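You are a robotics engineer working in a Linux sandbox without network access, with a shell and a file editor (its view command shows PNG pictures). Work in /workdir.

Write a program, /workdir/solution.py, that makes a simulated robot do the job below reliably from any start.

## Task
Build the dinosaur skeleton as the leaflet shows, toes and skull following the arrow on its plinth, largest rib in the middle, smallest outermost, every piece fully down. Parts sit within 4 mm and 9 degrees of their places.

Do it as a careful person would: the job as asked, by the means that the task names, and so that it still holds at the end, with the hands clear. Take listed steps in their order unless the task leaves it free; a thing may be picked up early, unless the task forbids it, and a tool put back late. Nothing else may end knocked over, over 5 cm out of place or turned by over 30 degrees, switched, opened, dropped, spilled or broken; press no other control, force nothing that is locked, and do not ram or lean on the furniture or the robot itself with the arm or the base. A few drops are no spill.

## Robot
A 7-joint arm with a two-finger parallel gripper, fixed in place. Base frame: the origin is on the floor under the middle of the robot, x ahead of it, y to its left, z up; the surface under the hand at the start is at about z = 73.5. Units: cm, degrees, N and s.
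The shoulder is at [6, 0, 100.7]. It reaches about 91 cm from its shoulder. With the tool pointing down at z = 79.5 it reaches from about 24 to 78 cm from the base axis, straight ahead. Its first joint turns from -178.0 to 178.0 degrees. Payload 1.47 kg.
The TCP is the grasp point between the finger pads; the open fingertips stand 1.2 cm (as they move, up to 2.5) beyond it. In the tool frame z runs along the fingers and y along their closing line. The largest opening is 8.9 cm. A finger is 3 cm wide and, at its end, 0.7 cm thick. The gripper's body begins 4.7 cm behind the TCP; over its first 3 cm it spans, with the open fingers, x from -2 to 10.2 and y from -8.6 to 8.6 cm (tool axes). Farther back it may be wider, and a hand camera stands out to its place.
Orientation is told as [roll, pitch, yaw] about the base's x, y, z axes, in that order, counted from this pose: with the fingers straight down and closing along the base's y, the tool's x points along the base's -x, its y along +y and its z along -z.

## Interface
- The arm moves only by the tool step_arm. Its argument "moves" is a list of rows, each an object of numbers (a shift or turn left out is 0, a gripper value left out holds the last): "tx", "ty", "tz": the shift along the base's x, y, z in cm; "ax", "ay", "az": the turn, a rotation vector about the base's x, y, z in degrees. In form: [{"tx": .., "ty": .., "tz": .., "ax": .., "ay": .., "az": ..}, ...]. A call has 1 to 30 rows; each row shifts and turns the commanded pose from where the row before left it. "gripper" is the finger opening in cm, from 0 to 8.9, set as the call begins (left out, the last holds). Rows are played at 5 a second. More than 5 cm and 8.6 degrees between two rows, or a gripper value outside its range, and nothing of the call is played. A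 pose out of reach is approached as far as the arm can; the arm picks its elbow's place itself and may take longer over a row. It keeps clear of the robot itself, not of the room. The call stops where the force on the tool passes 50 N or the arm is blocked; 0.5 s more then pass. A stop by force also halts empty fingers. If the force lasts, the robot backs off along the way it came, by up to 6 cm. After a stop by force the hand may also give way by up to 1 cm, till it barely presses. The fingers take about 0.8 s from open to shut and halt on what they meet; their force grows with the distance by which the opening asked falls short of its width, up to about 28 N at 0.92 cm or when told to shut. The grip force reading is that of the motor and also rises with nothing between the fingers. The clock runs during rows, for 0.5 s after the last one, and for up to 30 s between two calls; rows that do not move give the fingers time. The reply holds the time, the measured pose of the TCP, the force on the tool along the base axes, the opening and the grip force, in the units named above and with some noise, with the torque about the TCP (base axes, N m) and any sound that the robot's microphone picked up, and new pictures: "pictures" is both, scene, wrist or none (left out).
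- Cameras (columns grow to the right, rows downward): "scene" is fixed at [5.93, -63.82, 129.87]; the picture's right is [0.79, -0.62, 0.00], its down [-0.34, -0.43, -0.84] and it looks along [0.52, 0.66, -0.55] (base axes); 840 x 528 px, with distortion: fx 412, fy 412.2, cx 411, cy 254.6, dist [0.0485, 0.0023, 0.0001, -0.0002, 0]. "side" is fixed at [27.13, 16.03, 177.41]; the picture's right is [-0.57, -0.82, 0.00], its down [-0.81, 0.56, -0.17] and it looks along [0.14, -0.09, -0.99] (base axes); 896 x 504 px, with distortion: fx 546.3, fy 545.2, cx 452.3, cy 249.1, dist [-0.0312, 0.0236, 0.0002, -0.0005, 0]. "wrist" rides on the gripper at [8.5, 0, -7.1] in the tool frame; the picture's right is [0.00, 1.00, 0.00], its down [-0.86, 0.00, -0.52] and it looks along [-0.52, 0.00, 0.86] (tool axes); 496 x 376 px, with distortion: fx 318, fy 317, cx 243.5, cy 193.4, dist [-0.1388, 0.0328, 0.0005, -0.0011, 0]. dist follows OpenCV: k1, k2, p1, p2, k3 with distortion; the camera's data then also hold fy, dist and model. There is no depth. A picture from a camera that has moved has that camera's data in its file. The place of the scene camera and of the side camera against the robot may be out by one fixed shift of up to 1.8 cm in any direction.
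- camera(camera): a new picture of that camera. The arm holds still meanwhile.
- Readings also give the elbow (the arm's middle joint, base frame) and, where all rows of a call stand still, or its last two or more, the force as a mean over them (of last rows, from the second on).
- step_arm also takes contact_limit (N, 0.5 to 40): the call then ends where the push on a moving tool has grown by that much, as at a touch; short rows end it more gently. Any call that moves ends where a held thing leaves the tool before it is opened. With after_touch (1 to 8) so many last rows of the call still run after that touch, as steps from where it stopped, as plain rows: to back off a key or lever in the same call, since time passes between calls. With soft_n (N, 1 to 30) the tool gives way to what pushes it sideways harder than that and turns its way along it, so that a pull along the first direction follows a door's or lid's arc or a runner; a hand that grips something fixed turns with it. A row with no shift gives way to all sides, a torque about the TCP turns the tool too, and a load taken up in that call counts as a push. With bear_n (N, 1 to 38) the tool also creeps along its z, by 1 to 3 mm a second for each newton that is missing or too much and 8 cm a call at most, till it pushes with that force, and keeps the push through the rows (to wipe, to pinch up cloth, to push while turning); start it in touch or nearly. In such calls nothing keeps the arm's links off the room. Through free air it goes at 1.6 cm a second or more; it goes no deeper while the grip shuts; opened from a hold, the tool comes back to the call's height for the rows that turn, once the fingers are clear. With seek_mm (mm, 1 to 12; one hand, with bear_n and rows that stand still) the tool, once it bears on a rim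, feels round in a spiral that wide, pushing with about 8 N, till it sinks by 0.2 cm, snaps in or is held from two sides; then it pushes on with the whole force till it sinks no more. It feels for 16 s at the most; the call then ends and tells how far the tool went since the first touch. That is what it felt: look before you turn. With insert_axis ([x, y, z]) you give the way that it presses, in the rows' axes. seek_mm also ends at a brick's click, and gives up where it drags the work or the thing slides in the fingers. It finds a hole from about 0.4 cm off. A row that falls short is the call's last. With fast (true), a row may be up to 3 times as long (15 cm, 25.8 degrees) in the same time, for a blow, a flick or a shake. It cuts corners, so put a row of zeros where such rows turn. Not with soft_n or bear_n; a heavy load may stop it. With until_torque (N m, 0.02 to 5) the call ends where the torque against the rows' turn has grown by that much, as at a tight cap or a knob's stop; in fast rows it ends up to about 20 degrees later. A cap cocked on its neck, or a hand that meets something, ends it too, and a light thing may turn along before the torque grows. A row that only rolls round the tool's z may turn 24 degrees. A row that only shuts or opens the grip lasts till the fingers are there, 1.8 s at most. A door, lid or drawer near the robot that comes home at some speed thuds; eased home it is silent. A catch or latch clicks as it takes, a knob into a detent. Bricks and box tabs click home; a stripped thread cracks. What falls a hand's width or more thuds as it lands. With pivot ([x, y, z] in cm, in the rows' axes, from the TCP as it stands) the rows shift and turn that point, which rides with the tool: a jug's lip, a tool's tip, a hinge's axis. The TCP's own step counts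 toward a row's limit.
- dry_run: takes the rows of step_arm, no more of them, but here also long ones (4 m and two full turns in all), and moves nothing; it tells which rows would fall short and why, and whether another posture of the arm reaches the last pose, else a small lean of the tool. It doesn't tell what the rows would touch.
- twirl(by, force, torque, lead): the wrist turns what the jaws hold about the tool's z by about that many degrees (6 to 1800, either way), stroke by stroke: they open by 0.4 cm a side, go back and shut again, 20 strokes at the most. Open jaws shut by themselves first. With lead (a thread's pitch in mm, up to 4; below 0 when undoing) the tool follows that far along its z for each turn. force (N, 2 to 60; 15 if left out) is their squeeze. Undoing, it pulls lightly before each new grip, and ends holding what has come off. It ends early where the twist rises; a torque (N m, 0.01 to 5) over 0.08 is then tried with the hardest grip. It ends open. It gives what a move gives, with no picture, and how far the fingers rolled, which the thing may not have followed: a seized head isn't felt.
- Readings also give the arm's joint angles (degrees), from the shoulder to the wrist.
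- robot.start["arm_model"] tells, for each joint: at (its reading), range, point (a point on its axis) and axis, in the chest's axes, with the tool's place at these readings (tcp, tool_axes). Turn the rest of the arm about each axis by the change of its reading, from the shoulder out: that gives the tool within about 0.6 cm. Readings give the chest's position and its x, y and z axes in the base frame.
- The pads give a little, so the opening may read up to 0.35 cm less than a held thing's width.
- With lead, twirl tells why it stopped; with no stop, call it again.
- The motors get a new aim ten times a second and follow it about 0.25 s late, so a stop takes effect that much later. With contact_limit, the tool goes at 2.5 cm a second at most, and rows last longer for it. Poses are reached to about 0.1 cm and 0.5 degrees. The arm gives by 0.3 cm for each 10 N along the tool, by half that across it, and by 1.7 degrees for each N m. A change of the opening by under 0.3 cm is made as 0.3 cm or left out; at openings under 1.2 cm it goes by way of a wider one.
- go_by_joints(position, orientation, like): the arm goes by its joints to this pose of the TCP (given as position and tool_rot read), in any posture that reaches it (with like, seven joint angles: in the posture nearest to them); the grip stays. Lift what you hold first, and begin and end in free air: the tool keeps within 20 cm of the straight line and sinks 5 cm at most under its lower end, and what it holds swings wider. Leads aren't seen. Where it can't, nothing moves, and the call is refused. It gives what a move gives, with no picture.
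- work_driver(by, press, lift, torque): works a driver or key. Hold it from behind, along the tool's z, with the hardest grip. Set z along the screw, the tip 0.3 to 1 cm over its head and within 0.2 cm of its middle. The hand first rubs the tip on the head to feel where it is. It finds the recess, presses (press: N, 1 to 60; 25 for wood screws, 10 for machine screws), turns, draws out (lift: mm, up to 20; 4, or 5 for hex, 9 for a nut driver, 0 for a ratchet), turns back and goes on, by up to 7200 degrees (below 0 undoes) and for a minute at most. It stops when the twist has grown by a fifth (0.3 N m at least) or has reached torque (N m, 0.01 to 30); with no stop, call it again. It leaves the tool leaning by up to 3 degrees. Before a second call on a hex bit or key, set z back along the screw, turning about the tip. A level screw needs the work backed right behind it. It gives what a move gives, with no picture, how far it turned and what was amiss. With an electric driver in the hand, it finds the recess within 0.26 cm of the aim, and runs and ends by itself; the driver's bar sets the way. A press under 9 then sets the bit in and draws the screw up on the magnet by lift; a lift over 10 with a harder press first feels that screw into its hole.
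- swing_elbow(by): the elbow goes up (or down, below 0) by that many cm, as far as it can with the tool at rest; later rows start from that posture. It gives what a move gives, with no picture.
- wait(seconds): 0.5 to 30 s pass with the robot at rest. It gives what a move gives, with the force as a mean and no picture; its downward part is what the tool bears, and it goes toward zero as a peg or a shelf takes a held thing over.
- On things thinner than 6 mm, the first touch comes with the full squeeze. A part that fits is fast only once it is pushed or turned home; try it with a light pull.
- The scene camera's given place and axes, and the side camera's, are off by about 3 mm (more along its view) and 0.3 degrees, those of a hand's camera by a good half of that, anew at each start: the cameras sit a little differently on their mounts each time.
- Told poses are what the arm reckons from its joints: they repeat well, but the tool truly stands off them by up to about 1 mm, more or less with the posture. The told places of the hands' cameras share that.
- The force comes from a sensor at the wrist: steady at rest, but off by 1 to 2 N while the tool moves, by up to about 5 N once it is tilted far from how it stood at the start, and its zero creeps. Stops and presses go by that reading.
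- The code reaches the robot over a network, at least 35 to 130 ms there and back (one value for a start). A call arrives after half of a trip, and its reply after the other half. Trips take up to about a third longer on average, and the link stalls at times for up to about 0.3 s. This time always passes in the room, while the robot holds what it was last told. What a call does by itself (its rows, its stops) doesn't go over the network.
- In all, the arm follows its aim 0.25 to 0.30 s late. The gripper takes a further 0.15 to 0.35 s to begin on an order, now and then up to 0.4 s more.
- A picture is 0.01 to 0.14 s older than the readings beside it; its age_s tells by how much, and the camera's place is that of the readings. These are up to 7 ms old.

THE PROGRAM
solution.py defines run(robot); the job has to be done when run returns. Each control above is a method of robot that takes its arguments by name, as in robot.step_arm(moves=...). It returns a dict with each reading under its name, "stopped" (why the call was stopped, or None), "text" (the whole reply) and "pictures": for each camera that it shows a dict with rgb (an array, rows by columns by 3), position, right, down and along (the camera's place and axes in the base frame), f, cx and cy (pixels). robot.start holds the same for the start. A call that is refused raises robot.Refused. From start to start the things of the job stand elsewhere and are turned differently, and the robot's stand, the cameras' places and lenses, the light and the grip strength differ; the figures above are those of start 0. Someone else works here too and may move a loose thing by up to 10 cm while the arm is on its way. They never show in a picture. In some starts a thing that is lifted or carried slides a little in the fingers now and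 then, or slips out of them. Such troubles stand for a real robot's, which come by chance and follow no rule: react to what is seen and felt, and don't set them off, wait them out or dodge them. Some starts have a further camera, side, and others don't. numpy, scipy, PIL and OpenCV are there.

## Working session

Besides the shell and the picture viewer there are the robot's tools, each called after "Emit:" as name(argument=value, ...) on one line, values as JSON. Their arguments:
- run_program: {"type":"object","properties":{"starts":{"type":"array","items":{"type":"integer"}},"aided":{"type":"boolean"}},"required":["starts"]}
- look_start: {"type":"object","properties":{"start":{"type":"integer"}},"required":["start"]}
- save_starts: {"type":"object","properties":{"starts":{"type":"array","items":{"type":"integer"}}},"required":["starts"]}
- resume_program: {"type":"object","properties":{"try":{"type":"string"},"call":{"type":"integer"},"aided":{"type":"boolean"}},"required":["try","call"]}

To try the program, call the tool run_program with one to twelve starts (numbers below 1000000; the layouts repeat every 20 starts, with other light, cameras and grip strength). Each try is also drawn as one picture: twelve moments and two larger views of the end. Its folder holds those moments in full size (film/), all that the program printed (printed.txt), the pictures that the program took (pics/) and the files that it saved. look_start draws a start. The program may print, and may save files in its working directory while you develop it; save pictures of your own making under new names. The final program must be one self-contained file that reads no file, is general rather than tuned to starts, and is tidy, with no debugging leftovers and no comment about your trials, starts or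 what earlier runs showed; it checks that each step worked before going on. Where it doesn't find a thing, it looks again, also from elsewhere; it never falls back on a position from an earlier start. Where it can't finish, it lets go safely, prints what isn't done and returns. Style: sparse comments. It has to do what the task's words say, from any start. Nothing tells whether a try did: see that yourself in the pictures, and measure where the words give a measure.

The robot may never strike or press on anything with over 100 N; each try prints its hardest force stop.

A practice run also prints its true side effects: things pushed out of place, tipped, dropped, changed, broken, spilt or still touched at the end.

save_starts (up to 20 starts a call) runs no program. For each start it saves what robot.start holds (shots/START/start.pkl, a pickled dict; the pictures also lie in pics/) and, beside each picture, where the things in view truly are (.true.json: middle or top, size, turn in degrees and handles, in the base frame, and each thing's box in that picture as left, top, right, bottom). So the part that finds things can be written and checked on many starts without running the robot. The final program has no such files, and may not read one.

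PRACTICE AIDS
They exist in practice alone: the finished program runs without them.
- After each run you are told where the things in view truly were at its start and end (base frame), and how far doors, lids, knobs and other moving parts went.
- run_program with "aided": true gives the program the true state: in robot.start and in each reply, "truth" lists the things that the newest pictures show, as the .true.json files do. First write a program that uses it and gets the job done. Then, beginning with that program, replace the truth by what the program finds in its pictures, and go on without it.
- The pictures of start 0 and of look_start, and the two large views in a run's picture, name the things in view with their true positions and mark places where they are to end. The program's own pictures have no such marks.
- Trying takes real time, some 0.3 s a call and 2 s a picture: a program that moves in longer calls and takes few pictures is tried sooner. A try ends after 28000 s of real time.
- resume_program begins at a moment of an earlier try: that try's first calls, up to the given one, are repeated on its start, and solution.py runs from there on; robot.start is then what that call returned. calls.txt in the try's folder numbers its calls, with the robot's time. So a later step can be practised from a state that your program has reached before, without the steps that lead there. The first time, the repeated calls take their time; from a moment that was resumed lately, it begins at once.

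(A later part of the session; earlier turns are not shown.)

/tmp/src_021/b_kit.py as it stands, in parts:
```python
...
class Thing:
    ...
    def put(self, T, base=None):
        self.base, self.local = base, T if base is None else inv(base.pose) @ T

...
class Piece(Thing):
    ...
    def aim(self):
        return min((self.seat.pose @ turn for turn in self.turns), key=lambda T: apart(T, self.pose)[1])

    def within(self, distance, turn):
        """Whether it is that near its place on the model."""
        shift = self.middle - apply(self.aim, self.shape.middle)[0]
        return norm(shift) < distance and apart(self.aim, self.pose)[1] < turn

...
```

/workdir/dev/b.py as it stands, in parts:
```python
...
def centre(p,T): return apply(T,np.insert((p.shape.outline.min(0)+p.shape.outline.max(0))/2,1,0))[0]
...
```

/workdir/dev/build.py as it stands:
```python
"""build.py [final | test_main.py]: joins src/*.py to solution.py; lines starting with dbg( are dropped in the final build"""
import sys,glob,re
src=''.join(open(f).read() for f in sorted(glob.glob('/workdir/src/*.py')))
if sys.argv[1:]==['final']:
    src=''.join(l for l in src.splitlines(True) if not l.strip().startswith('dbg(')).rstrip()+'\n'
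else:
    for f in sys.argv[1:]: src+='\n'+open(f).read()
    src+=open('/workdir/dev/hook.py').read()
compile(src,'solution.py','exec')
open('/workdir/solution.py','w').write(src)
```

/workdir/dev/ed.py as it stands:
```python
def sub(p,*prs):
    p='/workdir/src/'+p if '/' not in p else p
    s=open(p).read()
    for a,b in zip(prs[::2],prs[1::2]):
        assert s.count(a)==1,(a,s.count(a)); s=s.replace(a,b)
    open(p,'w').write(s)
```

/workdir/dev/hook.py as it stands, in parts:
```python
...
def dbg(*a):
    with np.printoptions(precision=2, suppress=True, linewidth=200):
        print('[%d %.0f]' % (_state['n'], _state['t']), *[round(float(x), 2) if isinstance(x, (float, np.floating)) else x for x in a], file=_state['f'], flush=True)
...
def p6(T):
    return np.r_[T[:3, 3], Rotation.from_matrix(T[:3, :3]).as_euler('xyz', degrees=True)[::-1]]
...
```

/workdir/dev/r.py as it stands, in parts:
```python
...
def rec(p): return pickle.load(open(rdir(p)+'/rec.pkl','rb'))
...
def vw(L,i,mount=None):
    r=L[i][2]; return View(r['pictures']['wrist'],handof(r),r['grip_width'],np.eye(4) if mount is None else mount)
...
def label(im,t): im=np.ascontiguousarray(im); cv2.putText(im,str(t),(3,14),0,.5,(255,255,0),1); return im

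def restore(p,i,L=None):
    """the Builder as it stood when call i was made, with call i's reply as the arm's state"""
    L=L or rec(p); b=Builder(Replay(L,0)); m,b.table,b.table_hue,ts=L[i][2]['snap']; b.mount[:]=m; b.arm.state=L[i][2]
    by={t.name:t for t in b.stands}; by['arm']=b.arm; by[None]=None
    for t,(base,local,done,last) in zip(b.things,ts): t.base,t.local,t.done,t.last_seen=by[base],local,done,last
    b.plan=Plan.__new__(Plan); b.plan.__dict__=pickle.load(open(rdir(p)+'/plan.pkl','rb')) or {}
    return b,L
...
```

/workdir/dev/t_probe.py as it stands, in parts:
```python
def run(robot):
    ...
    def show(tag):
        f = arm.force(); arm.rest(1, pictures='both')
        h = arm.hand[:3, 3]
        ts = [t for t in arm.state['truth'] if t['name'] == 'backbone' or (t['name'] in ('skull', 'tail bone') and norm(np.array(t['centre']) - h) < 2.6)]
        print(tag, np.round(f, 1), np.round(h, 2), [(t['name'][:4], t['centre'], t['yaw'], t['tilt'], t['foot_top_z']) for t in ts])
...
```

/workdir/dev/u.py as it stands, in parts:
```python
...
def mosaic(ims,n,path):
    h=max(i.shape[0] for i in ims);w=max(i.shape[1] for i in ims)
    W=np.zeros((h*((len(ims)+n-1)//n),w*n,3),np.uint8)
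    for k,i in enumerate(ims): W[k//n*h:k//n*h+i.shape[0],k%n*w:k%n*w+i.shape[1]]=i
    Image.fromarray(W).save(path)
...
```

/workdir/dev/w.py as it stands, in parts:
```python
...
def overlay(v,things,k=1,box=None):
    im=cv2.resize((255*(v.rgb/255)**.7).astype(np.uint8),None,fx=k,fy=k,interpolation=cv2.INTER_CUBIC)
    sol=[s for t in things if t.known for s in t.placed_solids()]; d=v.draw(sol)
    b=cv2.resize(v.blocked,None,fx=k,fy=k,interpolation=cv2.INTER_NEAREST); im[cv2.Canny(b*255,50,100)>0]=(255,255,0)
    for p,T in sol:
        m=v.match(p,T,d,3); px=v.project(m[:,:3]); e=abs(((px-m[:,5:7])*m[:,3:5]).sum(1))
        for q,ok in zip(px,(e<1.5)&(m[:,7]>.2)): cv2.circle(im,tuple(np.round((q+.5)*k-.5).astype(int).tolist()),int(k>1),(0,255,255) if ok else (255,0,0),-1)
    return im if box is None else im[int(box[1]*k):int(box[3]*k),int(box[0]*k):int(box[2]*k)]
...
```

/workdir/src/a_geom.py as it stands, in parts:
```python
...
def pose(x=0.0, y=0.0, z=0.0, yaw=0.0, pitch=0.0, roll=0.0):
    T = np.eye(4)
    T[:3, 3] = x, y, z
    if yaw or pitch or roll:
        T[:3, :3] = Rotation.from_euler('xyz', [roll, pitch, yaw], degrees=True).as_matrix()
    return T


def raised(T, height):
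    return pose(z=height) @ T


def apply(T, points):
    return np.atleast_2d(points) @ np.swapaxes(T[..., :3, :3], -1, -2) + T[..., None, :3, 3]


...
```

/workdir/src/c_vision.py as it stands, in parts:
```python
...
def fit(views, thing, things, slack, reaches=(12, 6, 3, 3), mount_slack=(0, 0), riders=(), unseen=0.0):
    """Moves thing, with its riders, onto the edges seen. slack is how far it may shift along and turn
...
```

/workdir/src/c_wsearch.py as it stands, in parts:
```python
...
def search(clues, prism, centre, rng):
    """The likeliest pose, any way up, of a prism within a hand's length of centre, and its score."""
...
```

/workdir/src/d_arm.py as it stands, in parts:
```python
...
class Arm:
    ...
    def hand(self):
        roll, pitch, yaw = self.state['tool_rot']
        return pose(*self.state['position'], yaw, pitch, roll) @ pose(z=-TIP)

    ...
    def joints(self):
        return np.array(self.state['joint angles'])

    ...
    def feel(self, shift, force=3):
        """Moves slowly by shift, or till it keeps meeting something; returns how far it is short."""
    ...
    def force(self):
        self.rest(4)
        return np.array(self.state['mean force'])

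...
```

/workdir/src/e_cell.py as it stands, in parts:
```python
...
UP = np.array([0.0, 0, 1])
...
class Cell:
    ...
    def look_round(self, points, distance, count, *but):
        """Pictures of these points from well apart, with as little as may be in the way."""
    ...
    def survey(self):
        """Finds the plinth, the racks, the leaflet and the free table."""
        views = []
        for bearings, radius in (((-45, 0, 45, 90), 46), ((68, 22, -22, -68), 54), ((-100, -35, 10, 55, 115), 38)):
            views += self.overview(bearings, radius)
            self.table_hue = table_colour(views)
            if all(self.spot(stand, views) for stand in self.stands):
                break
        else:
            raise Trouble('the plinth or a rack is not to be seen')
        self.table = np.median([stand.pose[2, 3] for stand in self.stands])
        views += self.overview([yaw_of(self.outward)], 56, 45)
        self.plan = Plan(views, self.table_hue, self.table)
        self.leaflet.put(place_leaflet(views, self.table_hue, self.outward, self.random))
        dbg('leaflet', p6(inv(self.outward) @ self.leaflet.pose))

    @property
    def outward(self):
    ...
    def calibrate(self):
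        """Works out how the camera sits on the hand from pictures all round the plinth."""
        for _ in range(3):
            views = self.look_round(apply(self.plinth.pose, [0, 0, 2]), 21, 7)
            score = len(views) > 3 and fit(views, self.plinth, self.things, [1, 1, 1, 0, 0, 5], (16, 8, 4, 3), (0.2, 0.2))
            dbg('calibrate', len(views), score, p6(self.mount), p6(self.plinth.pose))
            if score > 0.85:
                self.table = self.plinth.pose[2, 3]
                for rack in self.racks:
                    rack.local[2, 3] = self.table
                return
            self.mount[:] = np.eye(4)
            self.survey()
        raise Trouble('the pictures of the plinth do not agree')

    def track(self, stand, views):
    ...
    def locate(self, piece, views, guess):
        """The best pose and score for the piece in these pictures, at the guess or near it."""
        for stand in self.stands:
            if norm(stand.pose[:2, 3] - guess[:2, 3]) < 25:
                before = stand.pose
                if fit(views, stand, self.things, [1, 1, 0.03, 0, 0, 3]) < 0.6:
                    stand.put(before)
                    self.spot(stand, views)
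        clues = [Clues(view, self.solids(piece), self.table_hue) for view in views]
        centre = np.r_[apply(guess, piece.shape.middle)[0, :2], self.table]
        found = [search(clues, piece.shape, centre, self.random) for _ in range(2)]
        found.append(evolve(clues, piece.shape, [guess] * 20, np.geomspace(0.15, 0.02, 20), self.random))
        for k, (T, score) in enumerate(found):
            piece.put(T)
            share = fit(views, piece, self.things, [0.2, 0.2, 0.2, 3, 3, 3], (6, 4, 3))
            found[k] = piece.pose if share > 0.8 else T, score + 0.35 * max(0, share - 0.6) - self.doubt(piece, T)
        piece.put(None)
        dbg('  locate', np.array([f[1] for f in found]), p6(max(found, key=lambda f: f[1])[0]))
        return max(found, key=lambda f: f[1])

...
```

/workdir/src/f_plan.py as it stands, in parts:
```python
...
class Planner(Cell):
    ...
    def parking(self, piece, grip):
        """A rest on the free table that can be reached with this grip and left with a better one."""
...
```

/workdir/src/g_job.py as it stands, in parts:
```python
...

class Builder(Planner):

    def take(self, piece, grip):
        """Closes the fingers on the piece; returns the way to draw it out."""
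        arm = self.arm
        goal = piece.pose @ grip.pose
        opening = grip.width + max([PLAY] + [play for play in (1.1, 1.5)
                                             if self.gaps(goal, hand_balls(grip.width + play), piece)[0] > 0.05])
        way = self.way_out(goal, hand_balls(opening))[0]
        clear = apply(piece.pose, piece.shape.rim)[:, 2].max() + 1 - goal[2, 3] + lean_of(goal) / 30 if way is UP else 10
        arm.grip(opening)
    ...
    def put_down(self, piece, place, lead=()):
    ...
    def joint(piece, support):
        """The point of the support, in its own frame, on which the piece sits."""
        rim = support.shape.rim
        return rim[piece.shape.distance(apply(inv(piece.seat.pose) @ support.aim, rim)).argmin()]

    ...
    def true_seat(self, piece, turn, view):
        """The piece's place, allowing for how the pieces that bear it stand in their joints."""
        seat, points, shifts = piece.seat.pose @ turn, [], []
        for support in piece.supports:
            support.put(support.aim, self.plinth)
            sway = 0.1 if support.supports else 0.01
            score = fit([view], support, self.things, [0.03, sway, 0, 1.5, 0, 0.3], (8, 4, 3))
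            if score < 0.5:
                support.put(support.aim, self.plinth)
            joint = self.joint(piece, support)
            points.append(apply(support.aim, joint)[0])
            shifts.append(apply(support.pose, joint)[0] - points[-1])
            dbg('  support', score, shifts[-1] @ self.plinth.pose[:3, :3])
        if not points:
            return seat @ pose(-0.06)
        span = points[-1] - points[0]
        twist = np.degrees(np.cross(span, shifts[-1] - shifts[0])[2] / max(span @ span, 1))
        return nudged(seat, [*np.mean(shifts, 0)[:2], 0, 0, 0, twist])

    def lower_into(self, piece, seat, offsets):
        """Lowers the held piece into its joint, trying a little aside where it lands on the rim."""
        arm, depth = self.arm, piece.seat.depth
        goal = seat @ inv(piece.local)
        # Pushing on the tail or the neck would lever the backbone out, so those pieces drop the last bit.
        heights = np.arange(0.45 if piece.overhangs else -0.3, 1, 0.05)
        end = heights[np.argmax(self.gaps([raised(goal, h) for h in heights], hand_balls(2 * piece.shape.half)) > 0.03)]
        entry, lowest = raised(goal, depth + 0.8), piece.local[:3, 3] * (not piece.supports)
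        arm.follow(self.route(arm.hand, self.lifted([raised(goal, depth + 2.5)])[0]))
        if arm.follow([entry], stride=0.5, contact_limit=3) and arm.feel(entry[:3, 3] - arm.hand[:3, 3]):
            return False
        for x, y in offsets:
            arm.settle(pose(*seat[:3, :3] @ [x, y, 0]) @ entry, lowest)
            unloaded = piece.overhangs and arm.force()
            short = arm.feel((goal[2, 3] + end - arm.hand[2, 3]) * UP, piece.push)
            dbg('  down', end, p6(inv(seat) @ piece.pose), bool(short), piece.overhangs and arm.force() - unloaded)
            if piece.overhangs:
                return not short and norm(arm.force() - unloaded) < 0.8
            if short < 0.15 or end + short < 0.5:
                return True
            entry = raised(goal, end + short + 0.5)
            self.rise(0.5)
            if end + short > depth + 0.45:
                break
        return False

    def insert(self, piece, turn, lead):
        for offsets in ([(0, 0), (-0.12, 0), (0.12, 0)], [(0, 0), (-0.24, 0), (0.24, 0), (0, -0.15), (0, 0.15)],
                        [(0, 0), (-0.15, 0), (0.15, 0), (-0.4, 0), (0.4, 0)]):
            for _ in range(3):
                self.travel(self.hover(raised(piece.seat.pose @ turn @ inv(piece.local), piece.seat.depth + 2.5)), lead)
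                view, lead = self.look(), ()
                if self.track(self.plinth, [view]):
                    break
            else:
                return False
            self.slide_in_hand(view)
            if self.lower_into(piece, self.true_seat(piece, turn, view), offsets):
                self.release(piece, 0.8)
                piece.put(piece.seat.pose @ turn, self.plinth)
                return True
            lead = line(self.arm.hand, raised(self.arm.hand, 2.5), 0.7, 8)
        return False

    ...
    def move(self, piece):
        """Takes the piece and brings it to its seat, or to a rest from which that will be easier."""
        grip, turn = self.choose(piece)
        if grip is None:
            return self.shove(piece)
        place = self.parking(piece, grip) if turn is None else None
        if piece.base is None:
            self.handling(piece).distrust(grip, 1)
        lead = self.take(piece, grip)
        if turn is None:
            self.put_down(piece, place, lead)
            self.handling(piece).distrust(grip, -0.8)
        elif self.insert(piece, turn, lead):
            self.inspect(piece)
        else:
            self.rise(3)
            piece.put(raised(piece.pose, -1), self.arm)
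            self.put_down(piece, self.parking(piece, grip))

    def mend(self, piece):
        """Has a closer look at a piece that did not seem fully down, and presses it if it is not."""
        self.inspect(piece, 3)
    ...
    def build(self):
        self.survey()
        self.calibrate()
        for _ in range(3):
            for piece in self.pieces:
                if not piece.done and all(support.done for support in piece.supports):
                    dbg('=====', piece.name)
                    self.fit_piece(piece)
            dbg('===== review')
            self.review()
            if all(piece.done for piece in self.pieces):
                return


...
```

```bash
cd /workdir && cat > /tmp/q.py <<'E'
import os; os.environ['OMP_NUM_THREADS']=os.environ['OPENBLAS_NUM_THREADS']='1'
exec(open('/workdir/dev/r.py').read())
np.set_printoptions(precision=2,suppress=True,linewidth=220)
import re, multiprocessing as mp
def one(d):
    t=open(d+'/log.txt').read(); run=d.split('/')[-1]; L=rec(run)
    ic=int(re.search(r'\[(\d+) \d+\] calibrate',t)[1]); js=[j for j in range(ic+1) if L[j][1].get('pictures')]
    hov=[int(x) for x in re.findall(r'\[(\d+) \d+\]\s+in hand',t)]
    b,_=restore(run,ic,L); Ms=[]
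    for sel in (js[-7:],js):
        b,_=restore(run,ic,L); b.mount[:]=np.eye(4); vs=[vw(L,j,b.mount) for j in sel]
        s=fit(vs,b.plinth,b.things,[1,1,1,0,0,5],(16,8,4,3),(.2,.2)); Ms.append((b.mount.copy(),b.plinth.pose[2,3],s))
    out=[]
    for M,z,s in Ms:
        E=[]
        for i in hov:
            b,_=restore(run,i,L); b.mount[:]=M; b.plinth.local[2,3]=z; v=vw(L,i,b.mount)
            sc=fit([v],b.plinth,b.things,[1,1,.03,0,0,3]); tr=[x for x in L[i][2]['truth'] if 'plinth' in x['name']]
            if sc>.5 and tr: E.append((apply(b.plinth.pose,[0,0,1])[0]-tr[0]['centre'])[:2])
        out.append('%s z%.2f s%.2f rms %.3f sd %.3f'%(p6(M),z,s,np.sqrt((np.array(E)**2).sum(1).mean()),norm(np.std(E,0))))
    return run[-3:]+' '+' | '.join(out)
with mp.Pool(2) as P: print('\n'.join(P.map(one,sorted(glob.glob('/workdir/runs/023*')))))
E
python3 /tmp/q.py
```

```text
216 [ 0.03 -0.06  0.09  0.2  -0.07 -0.08] z73.47 s0.99 rms 0.049 sd 0.040 | [-0.02 -0.06  0.09  0.07  0.1  -0.07] z73.47 s0.99 rms 0.035 sd 0.026
303 [-0.26 -0.11  0.06 -0.02  0.21  0.02] z73.50 s0.99 rms 0.039 sd 0.031 | [-0.22 -0.09  0.07  0.01  0.11  0.08] z73.50 s0.99 rms 0.033 sd 0.025
308 [-0.31  0.03 -0.26 -0.05  0.4  -0.23] z73.49 s0.99 rms 0.142 sd 0.060 | [-0.13  0.06 -0.26  0.11 -0.12 -0.11] z73.49 s0.99 rms 0.115 sd 0.047
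309 [-0.06 -0.09 -0.11 -0.34  0.14 -0.21] z73.37 s0.89 rms 0.127 sd 0.078 | [ 0.04 -0.07 -0.11 -0.1  -0.19 -0.19] z73.38 s0.89 rms 0.101 sd 0.061
310 [-0.09  0.05 -0.12 -0.4   0.58  0.12] z73.39 s0.84 rms 0.183 sd 0.109 | [ 0.16 -0.03 -0.13 -0.02 -0.23 -0.14] z73.45 s0.81 rms 0.158 sd 0.069
311 [ 0.11  0.15 -0.08 -0.02  0.05  0.  ] z73.44 s0.98 rms 0.110 sd 0.046 | [ 0.12  0.19 -0.06 -0.01  0.03  0.14] z73.43 s0.98 rms 0.096 sd 0.037
312 [ 0.02 -0.03  0.1  -0.04 -0.04 -0.04] z73.38 s0.99 rms 0.166 sd 0.030 | [ 0.02 -0.08  0.09  0.06 -0.06 -0.18] z73.38 s0.99 rms 0.170 sd 0.024
313 [ 0.15 -0.06  0.17  0.1  -0.01 -0.11] z73.47 s1.00 rms 0.063 sd 0.030 | [ 0.12 -0.07  0.17  0.05  0.08 -0.13] z73.47 s1.00 rms 0.060 sd 0.025
314 [-0.19  0.11  0.07 -0.12  0.15 -0.25] z73.48 s0.99 rms 0.066 sd 0.058 | [-0.13  0.15  0.08  0.08 -0.08 -0.14] z73.48 s0.99 rms 0.058 sd 0.034
315 [-0.14 -0.04  0.23  0.09  0.14 -0.32] z73.46 s0.98 rms 0.099 sd 0.042 | [-0.15  0.    0.25  0.06  0.17 -0.19] z73.45 s0.96 rms 0.095 sd 0.037
318 [ 0.03  0.08 -0.1  -0.01 -0.12 -0.07] z73.38 s0.98 rms 0.069 sd 0.047 | [ 0.03  0.07 -0.1  -0.19 -0.06 -0.1 ] z73.39 s0.99 rms 0.057 sd 0.032
319 [-0.06  0.16 -0.03 -0.09  0.15 -0.03] z73.45 s0.98 rms 0.077 sd 0.035 | [-0.05  0.15 -0.03 -0.14  0.14 -0.05] z73.45 s0.98 rms 0.079 sd 0.035
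```

```bash
cd /workdir && cat > /tmp/q.py <<'E'
exec(open('/workdir/dev/r.py').read())
import re
np.set_printoptions(precision=2,suppress=True,linewidth=220)
for d in sorted(glob.glob('/workdir/runs/023*')):
    t=open(d+'/log.txt').read(); g=lambda p:np.sort([float(x) for x in re.findall(p+r' (\d\.\d+)',t)])[:4]
    print(d[-3:],'insp',g('inspect'),'plinth',g('track plinth'),'rack',g('rack'),'sup',g('support'))
ims=[]
for run,i in (('023_start310',27),('023_start311',399),('023_start309',458),('023_start318',388)):
    L=rec(run); i=max(j for j in range(i+1) if L[j][1].get('pictures')); b,_=restore(run,i+1,L); b.arm.state=L[i][2]
    ims.append(label(overlay(vw(L,i,b.mount),b.things),run))
mosaic(ims,2,'/tmp/p.png')
E
python3 /tmp/q.py
```

```text
216 insp [0.79 0.8  0.83 0.84] plinth [0.96 0.97 0.98 0.98] rack [0.87 0.88 0.9  0.9 ] sup [0.73 0.77 0.85 0.95]
303 insp [0.81 0.82 0.83 0.84] plinth [0.97 0.98 0.98 0.99] rack [0.87 0.88 0.88 0.88] sup [0.59 0.8  0.84 0.89]
308 insp [0.78 0.79 0.79 0.79] plinth [0.91 0.92 0.93 0.93] rack [0.85 0.86 0.88 0.89] sup [0.75 0.78 0.83 0.84]
309 insp [0.65 0.67 0.69 0.72] plinth [0.69 0.7  0.73 0.78] rack [0.86 0.87 0.88 0.88] sup [0.38 0.46 0.61 0.72]
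310 insp [0.72 0.75 0.77 0.79] plinth [0.78 0.92 0.94 0.95] rack [0.87 0.88 0.89 0.9 ] sup [0.45 0.47 0.78 0.8 ]
311 insp [0.72 0.74 0.77 0.79] plinth [0.84 0.9  0.93 0.94] rack [0.7  0.86 0.87 0.88] sup [0.37 0.45 0.5  0.6 ]
312 insp [0.74 0.76 0.77 0.8 ] plinth [0.96 0.97 0.97 0.98] rack [0.88 0.89 0.9  0.9 ] sup [0.43 0.76 0.82 0.84]
313 insp [0.77 0.78 0.79 0.81] plinth [0.95 0.98 0.98 0.99] rack [0.86 0.87 0.9  0.9 ] sup [0.   0.57 0.72 0.72]
314 insp [0.69 0.73 0.78 0.8 ] plinth [0.94 0.96 0.96 0.96] rack [0.87 0.9  0.9  0.91] sup [0.53 0.77 0.79 0.84]
315 insp [0.8  0.8  0.8  0.81] plinth [0.81 0.88 0.89 0.89] rack [0.87 0.88 0.89 0.89] sup [0.72 0.76 0.76 0.81]
318 insp [0.01 0.02 0.07 0.73] plinth [0.9  0.93 0.94 0.95] rack [0.89 0.89 0.9  0.91] sup [0.26 0.73 0.76 0.83]
319 insp [0.75 0.76 0.79 0.84] plinth [0.95 0.96 0.97 0.98] rack [0.87 0.9  0.91 0.91] sup [0.57 0.64 0.79 0.83]
```

View /tmp/p.png

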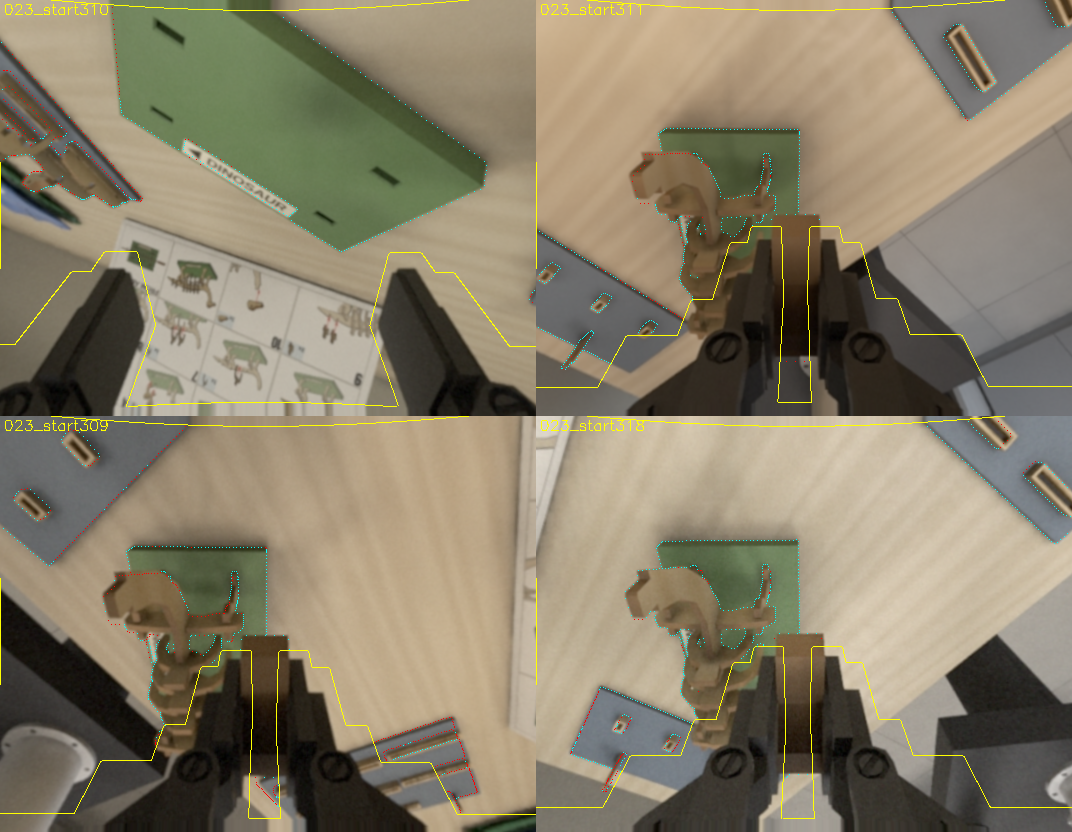

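```bash
cd /workdir && cat > /tmp/q.py <<'E'
import os; os.environ['OMP_NUM_THREADS']=os.environ['OPENBLAS_NUM_THREADS']='1'
exec(open('/workdir/dev/r.py').read())
np.set_printoptions(precision=2,suppress=True,linewidth=220)
import re, multiprocessing as mp
V=[([.03,.1,0,1.5,0,.3],(8,4,3)),([.1,.1,0,1.5,0,.3],(10,5,3)),([.1,.1,.05,1.5,0,.3],(10,5,3)),([.1,.1,.1,1.5,.5,.3],(12,6,3,3))]
def one(d):
    t=open(d+'/log.txt').read(); run=d.split('/')[-1]; L=rec(run)
    ic=int(re.search(r'\[(\d+) \d+\] calibrate',t)[1]); js=[j for j in range(ic+1) if L[j][1].get('pictures')]
    b,_=restore(run,ic,L); b.mount[:]=np.eye(4); fit([vw(L,j,b.mount) for j in js],b.plinth,b.things,[1,1,1,0,0,5],(16,8,4,3),(.2,.2)); M,z=b.mount.copy(),b.plinth.pose[2,3]
    R=[]
    for blk in t.split('===== ')[1:]:
        m=re.search(r'\[(\d+) \d+\]\s+support',blk)
        if not m: continue
        i=int(m[1]); b,_=restore(run,i,L); p=b.held
        if len(p.supports)!=1: continue
        b.mount[:]=M; b.plinth.local[2,3]=z; v=vw(L,i,b.mount); fit([v],b.plinth,b.things,[1,1,.03,0,0,3]); s=p.supports[0]; row=[]
        tr=[x for x in L[i][2]['truth'] if 'backbone' in x['name']][0]; e=((tr['centre']-apply(s.aim,[-1.5,0,1.1])[0])@s.aim[:3,:3])[0]
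        for sl,re_ in V:
            s.put(s.aim,b.plinth); sc=fit([v],s,b.things,sl,re_); j=b.joint(p,s); sh=(apply(s.pose,j)-apply(s.aim,j))[0]@s.aim[:3,:3]; row.append([sc,sh[0]-e,sh[1],sh[2]])
        R.append((p.name,np.array(row)))
    mean=np.median([r[1][:,1] for r in R],0)
    for r in R: r[1][:,1]-=mean
    return run[-3:],R
with mp.Pool(2) as P: A=P.map(one,sorted(glob.glob('/workdir/runs/023*')))
for n in ('rib','tail','skull'):
    X=np.array([r[1] for _,R in A for r in R if n in r[0]]); print(n,'minscore',X[:,:,0].min(0),'x rms',np.sqrt((X[:,:,1]**2).mean(0)),'max',abs(X[:,:,1]).max(0),'y',X[:,:,2].std(0),'z',X[:,:,3].mean(0),X[:,:,3].std(0))
for k,R in A:
    if k in('309','311','312','318'): print(k,*[r[1] for r in R if r[0]=='skull'][0])
E
python3 /tmp/q.py
```

```text
rib minscore [0.83 0.83 0.83 0.83] x rms [0.03 0.03 0.03 0.03] max [0.07 0.09 0.09 0.09] y [0.05 0.05 0.05 0.04] z [ 0.    0.   -0.   -0.01] [0.   0.   0.01 0.02]
tail minscore [0.77 0.76 0.76 0.76] x rms [0.04 0.03 0.03 0.03] max [0.09 0.09 0.09 0.09] y [0.03 0.03 0.03 0.03] z [ 0.    0.   -0.01 -0.02] [0.   0.   0.01 0.02]
skull minscore [0.43 0.89 0.89 0.93] x rms [0.06 0.06 0.06 0.06] max [0.11 0.12 0.12 0.1 ] y [0.05 0.05 0.05 0.04] z [-0.   -0.   -0.01 -0.02] [0.   0.   0.01 0.04]
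309 [ 0.43 -0.04 -0.06  0.  ] [ 0.89  0.12 -0.07  0.  ] [ 0.89  0.12 -0.06 -0.02] [ 0.93  0.1  -0.02 -0.09]
311 [ 0.91 -0.02  0.09 -0.  ] [ 0.98 -0.01  0.08 -0.  ] [ 0.98 -0.01  0.08 -0.01] [ 0.96 -0.02  0.09 -0.01]
312 [ 0.98  0.03 -0.02 -0.  ] [ 0.98  0.02 -0.02 -0.  ] [ 0.98  0.02 -0.02 -0.  ] [ 0.98  0.03 -0.02 -0.  ]
318 [ 0.83  0.06  0.03 -0.  ] [ 0.94  0.07  0.01 -0.  ] [ 0.94  0.06  0.02 -0.01] [ 0.94  0.05  0.03 -0.02]
```

```bash
cd /workdir && python3 - <<'E'
exec(open('dev/ed.py').read())
sub('e_cell.py','''        dbg('leaflet', p6(inv(self.outward) @ self.leaflet.pose))
''','''        dbg('leaflet', p6(inv(self.outward) @ self.leaflet.pose))
        return views
''','''        """Works out how the camera sits on the hand from pictures all round the plinth."""
        for _ in range(3):
            views = self.look_round(apply(self.plinth.pose, [0, 0, 2]), 21, 7)
            score = len(views) > 3 and fit(views, self.plinth, self.things, [1, 1, 1, 0, 0, 5], (16, 8, 4, 3), (0.2, 0.2))
            dbg('calibrate', len(views), score, p6(self.mount), p6(self.plinth.pose))
            if score > 0.85:
''','''        """Works out how the camera sits on the hand from pictures of the plinth, far and near."""
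        for _ in range(3):
            far = self.survey()
            near = self.look_round(apply(self.plinth.pose, [0, 0, 2]), 19, 7)
            score = fit(far + near, self.plinth, self.things, [1, 1, 1, 0, 0, 5], (16, 8, 4, 3), (0.2, 0.2))
            dbg('calibrate', len(near), score, p6(self.mount), p6(self.plinth.pose))
            if len(near) > 3 and score > 0.72:
''','''            self.mount[:] = np.eye(4)
            self.survey()
''','''            self.mount[:] = np.eye(4)
''','''in these pictures, at the guess or near it."""''','''in these pictures: near the guess, in its rack or on the model."""''',
'''        for k, (T, score) in enumerate(found):
''','''        found += [(T, 0.08 + np.mean([clue.support(piece.shape, T[None], 2, 250) for clue in clues]))
                  for T in (piece.socket.pose, piece.seat.pose) if norm(T[:2, 3] - centre[:2]) < 12]
        for k, (T, score) in enumerate(found):
''')
sub('g_job.py','''        self.survey()
        self.calibrate()
''','''        self.calibrate()
''','''            sway = 0.1 if support.supports else 0.01
            score = fit([view], support, self.things, [0.03, sway, 0, 1.5, 0, 0.3], (8, 4, 3))
            if score < 0.5:
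                support.put(support.aim, self.plinth)
''','''            slack = [0.1, 0.1, 0.1, 1.5, 0.5, 0.3] if support.supports else [0.05, 0.03, 0, 1.5, 0, 0.3]
            score = fit([view], support, self.things, slack, (10, 5, 3, 3), unseen=1.0)
            if score < 0.5 or not support.within(0.4, 4):
                support.put(support.aim, self.plinth)
                dbg('  support amiss', score)
                if piece.overhangs:
                    return None
''','''            unloaded = piece.overhangs and arm.force()
            short = arm.feel((goal[2, 3] + end - arm.hand[2, 3]) * UP, piece.push)
            dbg('  down', end, p6(inv(seat) @ piece.pose), bool(short), piece.overhangs and arm.force() - unloaded)
            if piece.overhangs:
                return not short and norm(arm.force() - unloaded) < 0.8
''','''            if piece.overhangs:
                return self.sinks_freely(piece, goal[2, 3] + end)
            short = arm.feel((goal[2, 3] + end - arm.hand[2, 3]) * UP, piece.push)
            dbg('  down', end, p6(inv(seat) @ piece.pose), bool(short))
''','''    def insert(self, piece, turn, lead):
        for offsets in ([(0, 0), (-0.12, 0), (0.12, 0)], [(0, 0), (-0.24, 0), (0.24, 0), (0, -0.15), (0, 0.15)],
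                        [(0, 0), (-0.15, 0), (0.15, 0), (-0.4, 0), (0.4, 0)]):
''','''    def sinks_freely(self, piece, height):
        """Lowers the hand to that height in two stages, unless the piece starts to bear on something."""
        arm = self.arm
        start, unloaded = arm.hand, arm.force()
        for goal in (raised(start, height + left - start[2, 3]) for left in (0.5, 0)):
            short = arm.feel(goal[:3, 3] - arm.hand[:3, 3], piece.push)
            load = arm.force() - unloaded
            dbg('  down', 0.45 + goal[2, 3] - height, p6(inv(piece.aim) @ piece.pose), bool(short), load)
            if short or load[2] > 0.7:
                return False
        return True

    def insert(self, piece, turn, lead):
        for offsets in GENTLE_TRIES if piece.overhangs else TRIES:
''','''            if self.lower_into(piece, self.true_seat(piece, turn, view), offsets):
''','''            seat = self.true_seat(piece, turn, view)
            if seat is None:
                return False
            if self.lower_into(piece, seat, offsets):
''','''            self.put_down(piece, self.parking(piece, grip))
''','''            self.put_down(piece, self.parking(piece, grip))
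            for support in piece.supports:
                self.mend(support)
''','''class Builder(Planner):

''','''# Offsets from the joint at which a piece is tried, with a new look before each row.
TRIES = [[(0, 0), (-0.12, 0), (0.12, 0)],
         [(0, 0), (-0.24, 0), (0.24, 0), (0, -0.15), (0, 0.15)],
         [(0, 0), (-0.15, 0), (0.15, 0), (-0.4, 0), (0.4, 0)]]
GENTLE_TRIES = [[(0, 0)], [(0.1, 0)], [(0, 0.1)], [(0, -0.1)], [(-0.1, 0)]]


class Builder(Planner):
    """Moves the pieces to the model one by one and checks each."""

''','''"""The piece's place, allowing for how the pieces that bear it stand in their joints."""''','''"""The piece's place, allowing for how the pieces that bear it stand; None if the backbone has tipped."""''')
E
python3 dev/build.py
```

```text
(no output)
```

Emit:
run_program(starts=[309,311,312,318], aided=true)

```text
start 309: the program ran to its end; ended at 1205 s after 586 calls; force stops 0; side effects: none; picture: runs/026_start309/film.png
truly, at the start (base frame, cm): dinosaur plinth middle [37.5, 4.3, 74.5], turned -122.0 degrees; thin leg middle [32.9, 24.0, 78.8], turned -84.0 degrees; thin leg middle [39.9, 24.8, 78.8], turned -84.0 degrees; thick leg middle [46.8, 25.5, 78.8], turned -84.0 degrees; thick leg middle [53.8, 26.2, 78.8], turned -84.0 degrees; cross bar middle [52.9, -25.0, 75.6], turned -92.0 degrees; cross bar middle [52.6, -32.0, 75.6], turned -92.0 degrees; backbone middle [42.2, 33.4, 81.2], turned -174.0 degrees; small rib middle [33.1, -24.2, 77.6], turned -92.0 degrees; medium rib middle [32.5, -38.2, 78.1], turned -92.0 degrees; large rib middle [42.8, -31.6, 78.7], turned -92.0 degrees; medium rib middle [43.1, -24.6, 78.1], turned -92.0 degrees; small rib middle [32.8, -31.2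, 77.6], turned -92.0 degrees; tail bone middle [40.0, -38.5, 76.1], turned -92.0 degrees; tail bone middle [46.5, -38.7, 76.1], turned -92.0 degrees; skull middle [53.5, -38.4, 77.0], turned -92.0 degrees
truly, at the end (base frame, cm): dinosaur plinth middle [37.5, 4.3, 74.5], turned -122.0 degrees; thin leg middle [38.4, 12.2, 78.8], turned -122.0 degrees; thin leg middle [44.2, 8.6, 78.8], turned -122.0 degrees; thick leg middle [31.0, 0.2, 78.8], turned -122.0 degrees; thick leg middle [36.8, -3.4, 78.8], turned -122.0 degrees; cross bar middle [41.2, 10.3, 82.6], turned -122.0 degrees; cross bar middle [33.9, -1.6, 82.6], turned -122.0 degrees; backbone middle [36.7, 3.0, 86.4], turned -122.0 degrees; small rib middle [39.9, 8.2, 84.2], turned -122.0 degrees; medium rib middle [36.3, 2.3, 83.6], turned -122.0 degrees; large rib middle [37.6, 4.3, 83.1], turned -122.0 degrees; medium rib middle [38.7, 6.3, 83.6], turned -122.0 degrees; small rib middle [35.1, 0.4, 84.2], turned -121.0 degrees; tail bone middle [30.8, -6.6, 83.0], turned -122.0 degrees; tail bone middle [32.3, -4.2, 84.2], turned -124.0 degrees; skull middle [45.2, 16.8, 92.7], turned -122.0 degrees
Trouble with the tail bone: it slipped out of the fingers.
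The skeleton is complete.

start 311: the program ran to its end; ended at 1628 s after 717 calls; force stops 0; side effects: none; picture: runs/026_start311/film.png
truly, at the start (base frame, cm): dinosaur plinth middle [32.4, -7.4, 74.5], turned 136.0 degrees; thin leg middle [30.4, 15.1, 78.8], turned -91.0 degrees; thin leg middle [37.4, 15.0, 78.8], turned -91.0 degrees; thick leg middle [44.4, 14.8, 78.8], turned -91.0 degrees; thick leg middle [51.4, 14.7, 78.8], turned -91.0 degrees; cross bar middle [49.8, -34.0, 75.6], turned -90.0 degrees; cross bar middle [49.8, -41.0, 75.6], turned -90.0 degrees; backbone middle [40.8, 23.3, 81.2], turned 179.0 degrees; small rib middle [30.0, -34.0, 77.6], turned -90.0 degrees; medium rib middle [30.0, -48.0, 78.1], turned -90.0 degrees; large rib middle [40.0, -41.0, 78.7], turned -90.0 degrees; medium rib middle [40.0, -34.0, 78.1], turned -90.0 degrees; small rib middle [30.0, -41.0, 77.6], turned -90.0 degrees; tail bone middle [37.5, -48.0, 76.1], turned -90.0 degrees; tail bone middle [44.0, -48.0, 76.1], turned -90.0 degrees; skull middle [51.0, -47.4, 77.0], turned -90.0 degrees
truly, at the end (base frame, cm): dinosaur plinth middle [32.4, -7.4, 74.5], turned 136.0 degrees; thin leg middle [39.9, -9.9, 78.8], turned 136.0 degrees; thin leg middle [35.2, -14.8, 78.8], turned 136.0 degrees; thick leg middle [29.8, -0.1, 78.8], turned 136.0 degrees; thick leg middle [25.0, -5.0, 78.8], turned 136.0 degrees; cross bar middle [37.4, -12.2, 82.6], turned -44.0 degrees; cross bar middle [27.4, -2.5, 82.6], turned -44.0 degrees; backbone middle [31.3, -6.3, 86.4], turned 136.0 degrees; small rib middle [35.7, -10.6, 84.2], turned -45.0 degrees; medium rib middle [30.8, -5.7, 83.6], turned -44.0 degrees; large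 rib middle [32.4, -7.3, 83.1], turned -45.0 degrees; medium rib middle [34.0, -8.9, 83.6], turned -45.0 degrees; small rib middle [29.1, -4.2, 84.2], turned -44.0 degrees; tail bone middle [23.2, 1.6, 83.0], turned -44.0 degrees; tail bone middle [25.2, -0.4, 84.2], turned -44.0 degrees; skull middle [42.9, -17.6, 92.7], turned 136.0 degrees
Trouble with the thin leg: it slipped out of the fingers.
Trouble with the small rib: it slipped out of the fingers.
Trouble with the small rib: it slipped out of the fingers.
Trouble with the small rib: the fingers landed on it.
Trouble with the small rib: it slipped out of the fingers.
Trouble with the small rib: the fingers landed on it.
Trouble with the small rib: the fingers missed it.
The skeleton is complete.

start 312: the program ran to its end; ended at 1831 s after 852 calls; force stops 0; side effects: none; picture: runs/026_start312/film.png
truly, at the start (base frame, cm): dinosaur plinth middle [30.0, 34.9, 74.5], turned -127.0 degrees; thin leg middle [5.8, 46.8, 78.8], turned -42.0 degrees; thin leg middle [10.4, 52.1, 78.8], turned -42.0 degrees; thick leg middle [15.2, 57.2, 78.8], turned -42.0 degrees; thick leg middle [19.9, 62.4, 78.8], turned -42.0 degrees; cross bar middle [53.7, 28.1, 75.6], turned -42.0 degrees; cross bar middle [58.9, 23.4, 75.6], turned -42.0 degrees; backbone middle [6.5, 60.1, 81.2], turned -132.0 degrees; small rib middle [40.5, 13.4, 77.6], turned -42.0 degrees; medium rib middle [50.9, 4.0, 78.1], turned -42.0 degrees; large rib middle [52.4, 16.1, 78.7], turned -42.0 degrees; medium rib middle [47.2, 20.8, 78.1], turned -42.0 degrees; small rib middle [45.7, 8.7, 77.6], turned -42.0 degrees; tail bone middle [55.9, 9.6, 76.1], turned -42.0 degrees; tail bone middle [60.3, 14.4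, 76.1], turned -42.0 degrees; skull middle [64.5, 20.0, 77.0], turned -42.0 degrees
truly, at the end (base frame, cm): dinosaur plinth middle [30.0, 34.9, 74.5], turned -127.0 degrees; thin leg middle [31.6, 42.7, 78.8], turned -127.0 degrees; thin leg middle [37.0, 38.6, 78.8], turned -127.0 degrees; thick leg middle [23.2, 31.3, 78.8], turned -127.0 degrees; thick leg middle [28.6, 27.3, 78.8], turned -127.0 degrees; cross bar middle [34.2, 40.5, 82.6], turned 53.0 degrees; cross bar middle [25.9, 29.3, 82.6], turned 53.0 degrees; backbone middle [29.1, 33.7, 86.4], turned -127.0 degrees; small rib middle [32.8, 38.6, 84.2], turned 53.0 degrees; medium rib middle [28.7, 33.0, 83.6], turned 53.0 degrees; large rib middle [30.0, 34.9, 83.1], turned 53.0 degrees; medium rib middle [31.4, 36.7, 83.6], turned 53.0 degrees; small rib middle [27.3, 31.2, 84.2], turned 53.0 degrees; tail bone middle [22.4, 24.6, 83.0], turned -128.0 degrees; tail bone middle [24.1, 26.9, 84.2], turned 53.0 degrees; skull middle [38.8, 46.6, 92.7], turned -127.0 degrees
The skeleton is complete.

start 318: the program ran to its end; ended at 1110 s after 525 calls; force stops 0; side effects: none; picture: runs/026_start318/film.png
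truly, at the start (base frame, cm): dinosaur plinth middle [41.6, 46.9, 74.5], turned 171.0 degrees; thin leg middle [16.2, 51.6, 78.8], turned -43.0 degrees; thin leg middle [21.0, 56.7, 78.8], turned -43.0 degrees; thick leg middle [25.9, 61.7, 78.8], turned -43.0 degrees; thick leg middle [30.7, 66.8, 78.8], turned -43.0 degrees; cross bar middle [65.4, 31.1, 75.6], turned -43.0 degrees; cross bar middle [70.5, 26.3, 75.6], turned -43.0 degrees; backbone middle [17.2, 64.8, 81.2], turned -133.0 degrees; small rib middle [51.9, 16.6, 77.6], turned -43.0 degrees; medium rib middle [62.1, 7.1, 78.1], turned -43.0 degrees; large rib middle [63.8, 19.2, 78.7], turned -43.0 degrees; medium rib middle [58.7, 23.9, 78.1], turned -43.0 degrees; small rib middle [57.0, 11.9, 77.6], turned -43.0 degrees; tail bone middle [67.2, 12.6, 76.1], turned -43.0 degrees; tail bone middle [71.7, 17.3, 76.1], turned -43.0 degrees; skull middle [76.0, 22.8, 77.0], turned -43.0 degrees
truly, at the end (base frame, cm): dinosaur plinth middle [41.6, 47.0, 74.5], turned 171.0 degrees; thin leg middle [49.3, 49.2, 78.8], turned 171.0 degrees; thin leg middle [48.2, 42.5, 78.8], turned 171.0 degrees; thick leg middle [35.3, 51.4, 78.8], turned 171.0 degrees; thick leg middle [34.2, 44.7, 78.8], turned 171.0 degrees; cross bar middle [48.6, 45.8, 82.6], turned -9.0 degrees; cross bar middle [34.7, 48.0, 82.6], turned -9.0 degrees; backbone middle [40.2, 47.1, 86.4], turned 171.0 degrees; small rib middle [46.2, 46.2, 84.2], turned -9.0 degrees; medium rib middle [39.4, 47.3, 83.6], turned -9.0 degrees; large rib middle [41.6, 46.9, 83.1], turned -9.0 degrees; medium rib middle [43.9, 46.6, 83.6], turned -9.0 degrees; small rib middle [37.1, 47.6, 84.2], turned -9.0 degrees; tail bone middle [29.0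, 48.9, 83.0], turned -9.0 degrees; tail bone middle [31.8, 48.5, 84.2], turned -9.0 degrees; skull middle [56.1, 44.6, 92.7], turned 171.0 degrees
Trouble with the skull: it slipped out of the fingers.
The skeleton is complete.
```

```bash
cd /workdir; python3 dev/s.py 026 | cut -c1-500
```

```text
## 026_start309  calibrate 7 0.87 [ 0.02 -0. -0.16 -0.07 -0.14 -0.19] [37.58 4.3 73.45 58.43 0. 0. ];
326 tail bone: T338:slip; L349 0.71 (0.3 40.6 -34.4 r1); L359 0.73 (0.2 40.6 -34.4 r0); ch 4.8 w1.3 l45; park7; g1.32; L385 0.81 (0.3 43 -50 r0); L395 0.81 (0.3 43.1 -49.9 r0); dn410(0.04 -0.07 0.51 F 0.1 -0.1 0.9); dn420(0.02 0.01 0.48 F -0.2 0.2 0.9); dn433(0.03 0.09 0.6 F 0.3 -0.1 0.8); dn444(0.01 -0.12 0.53 F 0.3 -0.2 0.7); dn456(-0.11 0 0.48 F -0.4 0.5 0.7); park7; put down [ 0.01 -0.12 -0.87 -0.1 -0.2 -0.1 ]; L484 0.78 (61.1 13 73.6 r0); L494 0.86 (61.1 13.1 73.5 r0); ch 1.6 w0.5 l12; insp
518 tail bone: ch 1.7 w0.5 l15;
## 026_start311 
28 thin leg: T39:slip; L50 0.71 (0.1 28.8 15 r3); L60 0.74 (0.1 28.8 15 r3); ch 6.5 w2.8 l14; park0; g2.81; L86 0.75 (53.1 -17.4 73.6 r-89); L96 0.76 (53.1 -17.3 73.5 r-89); ch 3.6 w2.5 l45; park5; g2.48; L124 0.89 (36.7 -61.9 73.4 r0); L132 0.89 (36.7 -61.9 73.3 r0);
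387 small rib: T397:slip; L408 0.85 (35.1 -22.6 76.7 r179); L416 0.88 (35.1 -22.6 76.7 r-179); ch 9.5 w0.5 l35; park3; T425:slip; L440 0.76 (0.2 36.3 -39.3 r-15); L448 0.80 (0.2 36.4 -39.3 r-15); ch 4.7 w1.4 l53; park5; T456:fingers landed on it; L468 0.75 (0.2 36.3 -39.3 r15); L476 0.78 (0.2 36.3 -39.3 r-15); ch 5.0 w5 l53; park5; g4.88; T487:slip; L500 0.75 (0.2 36.2 -39.3 r16); L508 0.78 (0.2 36.1 -39.3 r-15); ch 6.0 w5 l53; park5; T517:fingers landed on it; L529 0.75 (0.2 36.1 -39.3 r16); L5
## 026_start312 
30 thin leg: dn50(0.06 0.01 0.74);
61 thin leg: dn75(0.05 0.01 0.67);
89 thick leg: dn105(0.04 0.02 0.75);
327 tail bone: dn347(0.03 -0.03 0.51 F 0.1 -0.2 1.2); dn357(0.03 -0.01 0.46 F -0.2 0 1); dn370(-0.06 -0.01 0.58 F 0 0 0.8); dn380(-0.09 -0.19 0.47 F 0 -0.2 1.1); dn390(-0.24 -0.03 0.56 F -0.2 0 0.7); insp398 0.00 (0 0 0) bone False; insp404 0.02 (0.01 0.01 -0.14) bone False; insp410 0.90 (-0.12 -0.04 0.51) backbone False; 432 pressed backbone 0.12; 436 pressed backbone 1.03; insp443 0.93 (-0.22 -0.05 0.95) backbone False; 447 pressed tail bone 0.05; insp454 0.05 (0.08 -0.03 -0.5) bone False; L46
787 tail bone: ch 1.2 w0.5 l0; dn805(0.02 0 0.52 F -0.1 0.1 0.5);
## 026_start318 
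78 thick leg: dn94(-0.03 0.06 0.71);
179 backbone: dn194(0 0.07 0.57); dn198(-0.09 0.06 0.55); dn202(0.11 0.04 0.57); insp217 1.00 (-0.05 0 0.4) backbone False;
333 tail bone: dn351(-0.04 -0.06 0.44 F 0.1 0.1 0.7);
385 skull: T396:slip; L409 0.67 (0.1 72.5 39.7 r0); L419 0.75 (72.5 39.7 74.1 r-90); ch 8.4 w2.6 l58; park5; g2.55; L446 0.89 (46.2 28.9 74.5 r1); L454 0.86 (46.1 28.9 74.5 r0); ch 3.9 w1.5 l45; park2; L478 0.87 (73 0.2 73.4 r0); L486 0.84 (73 0.2 73.4 r0); ch 1.2 w1.5 l0;
```

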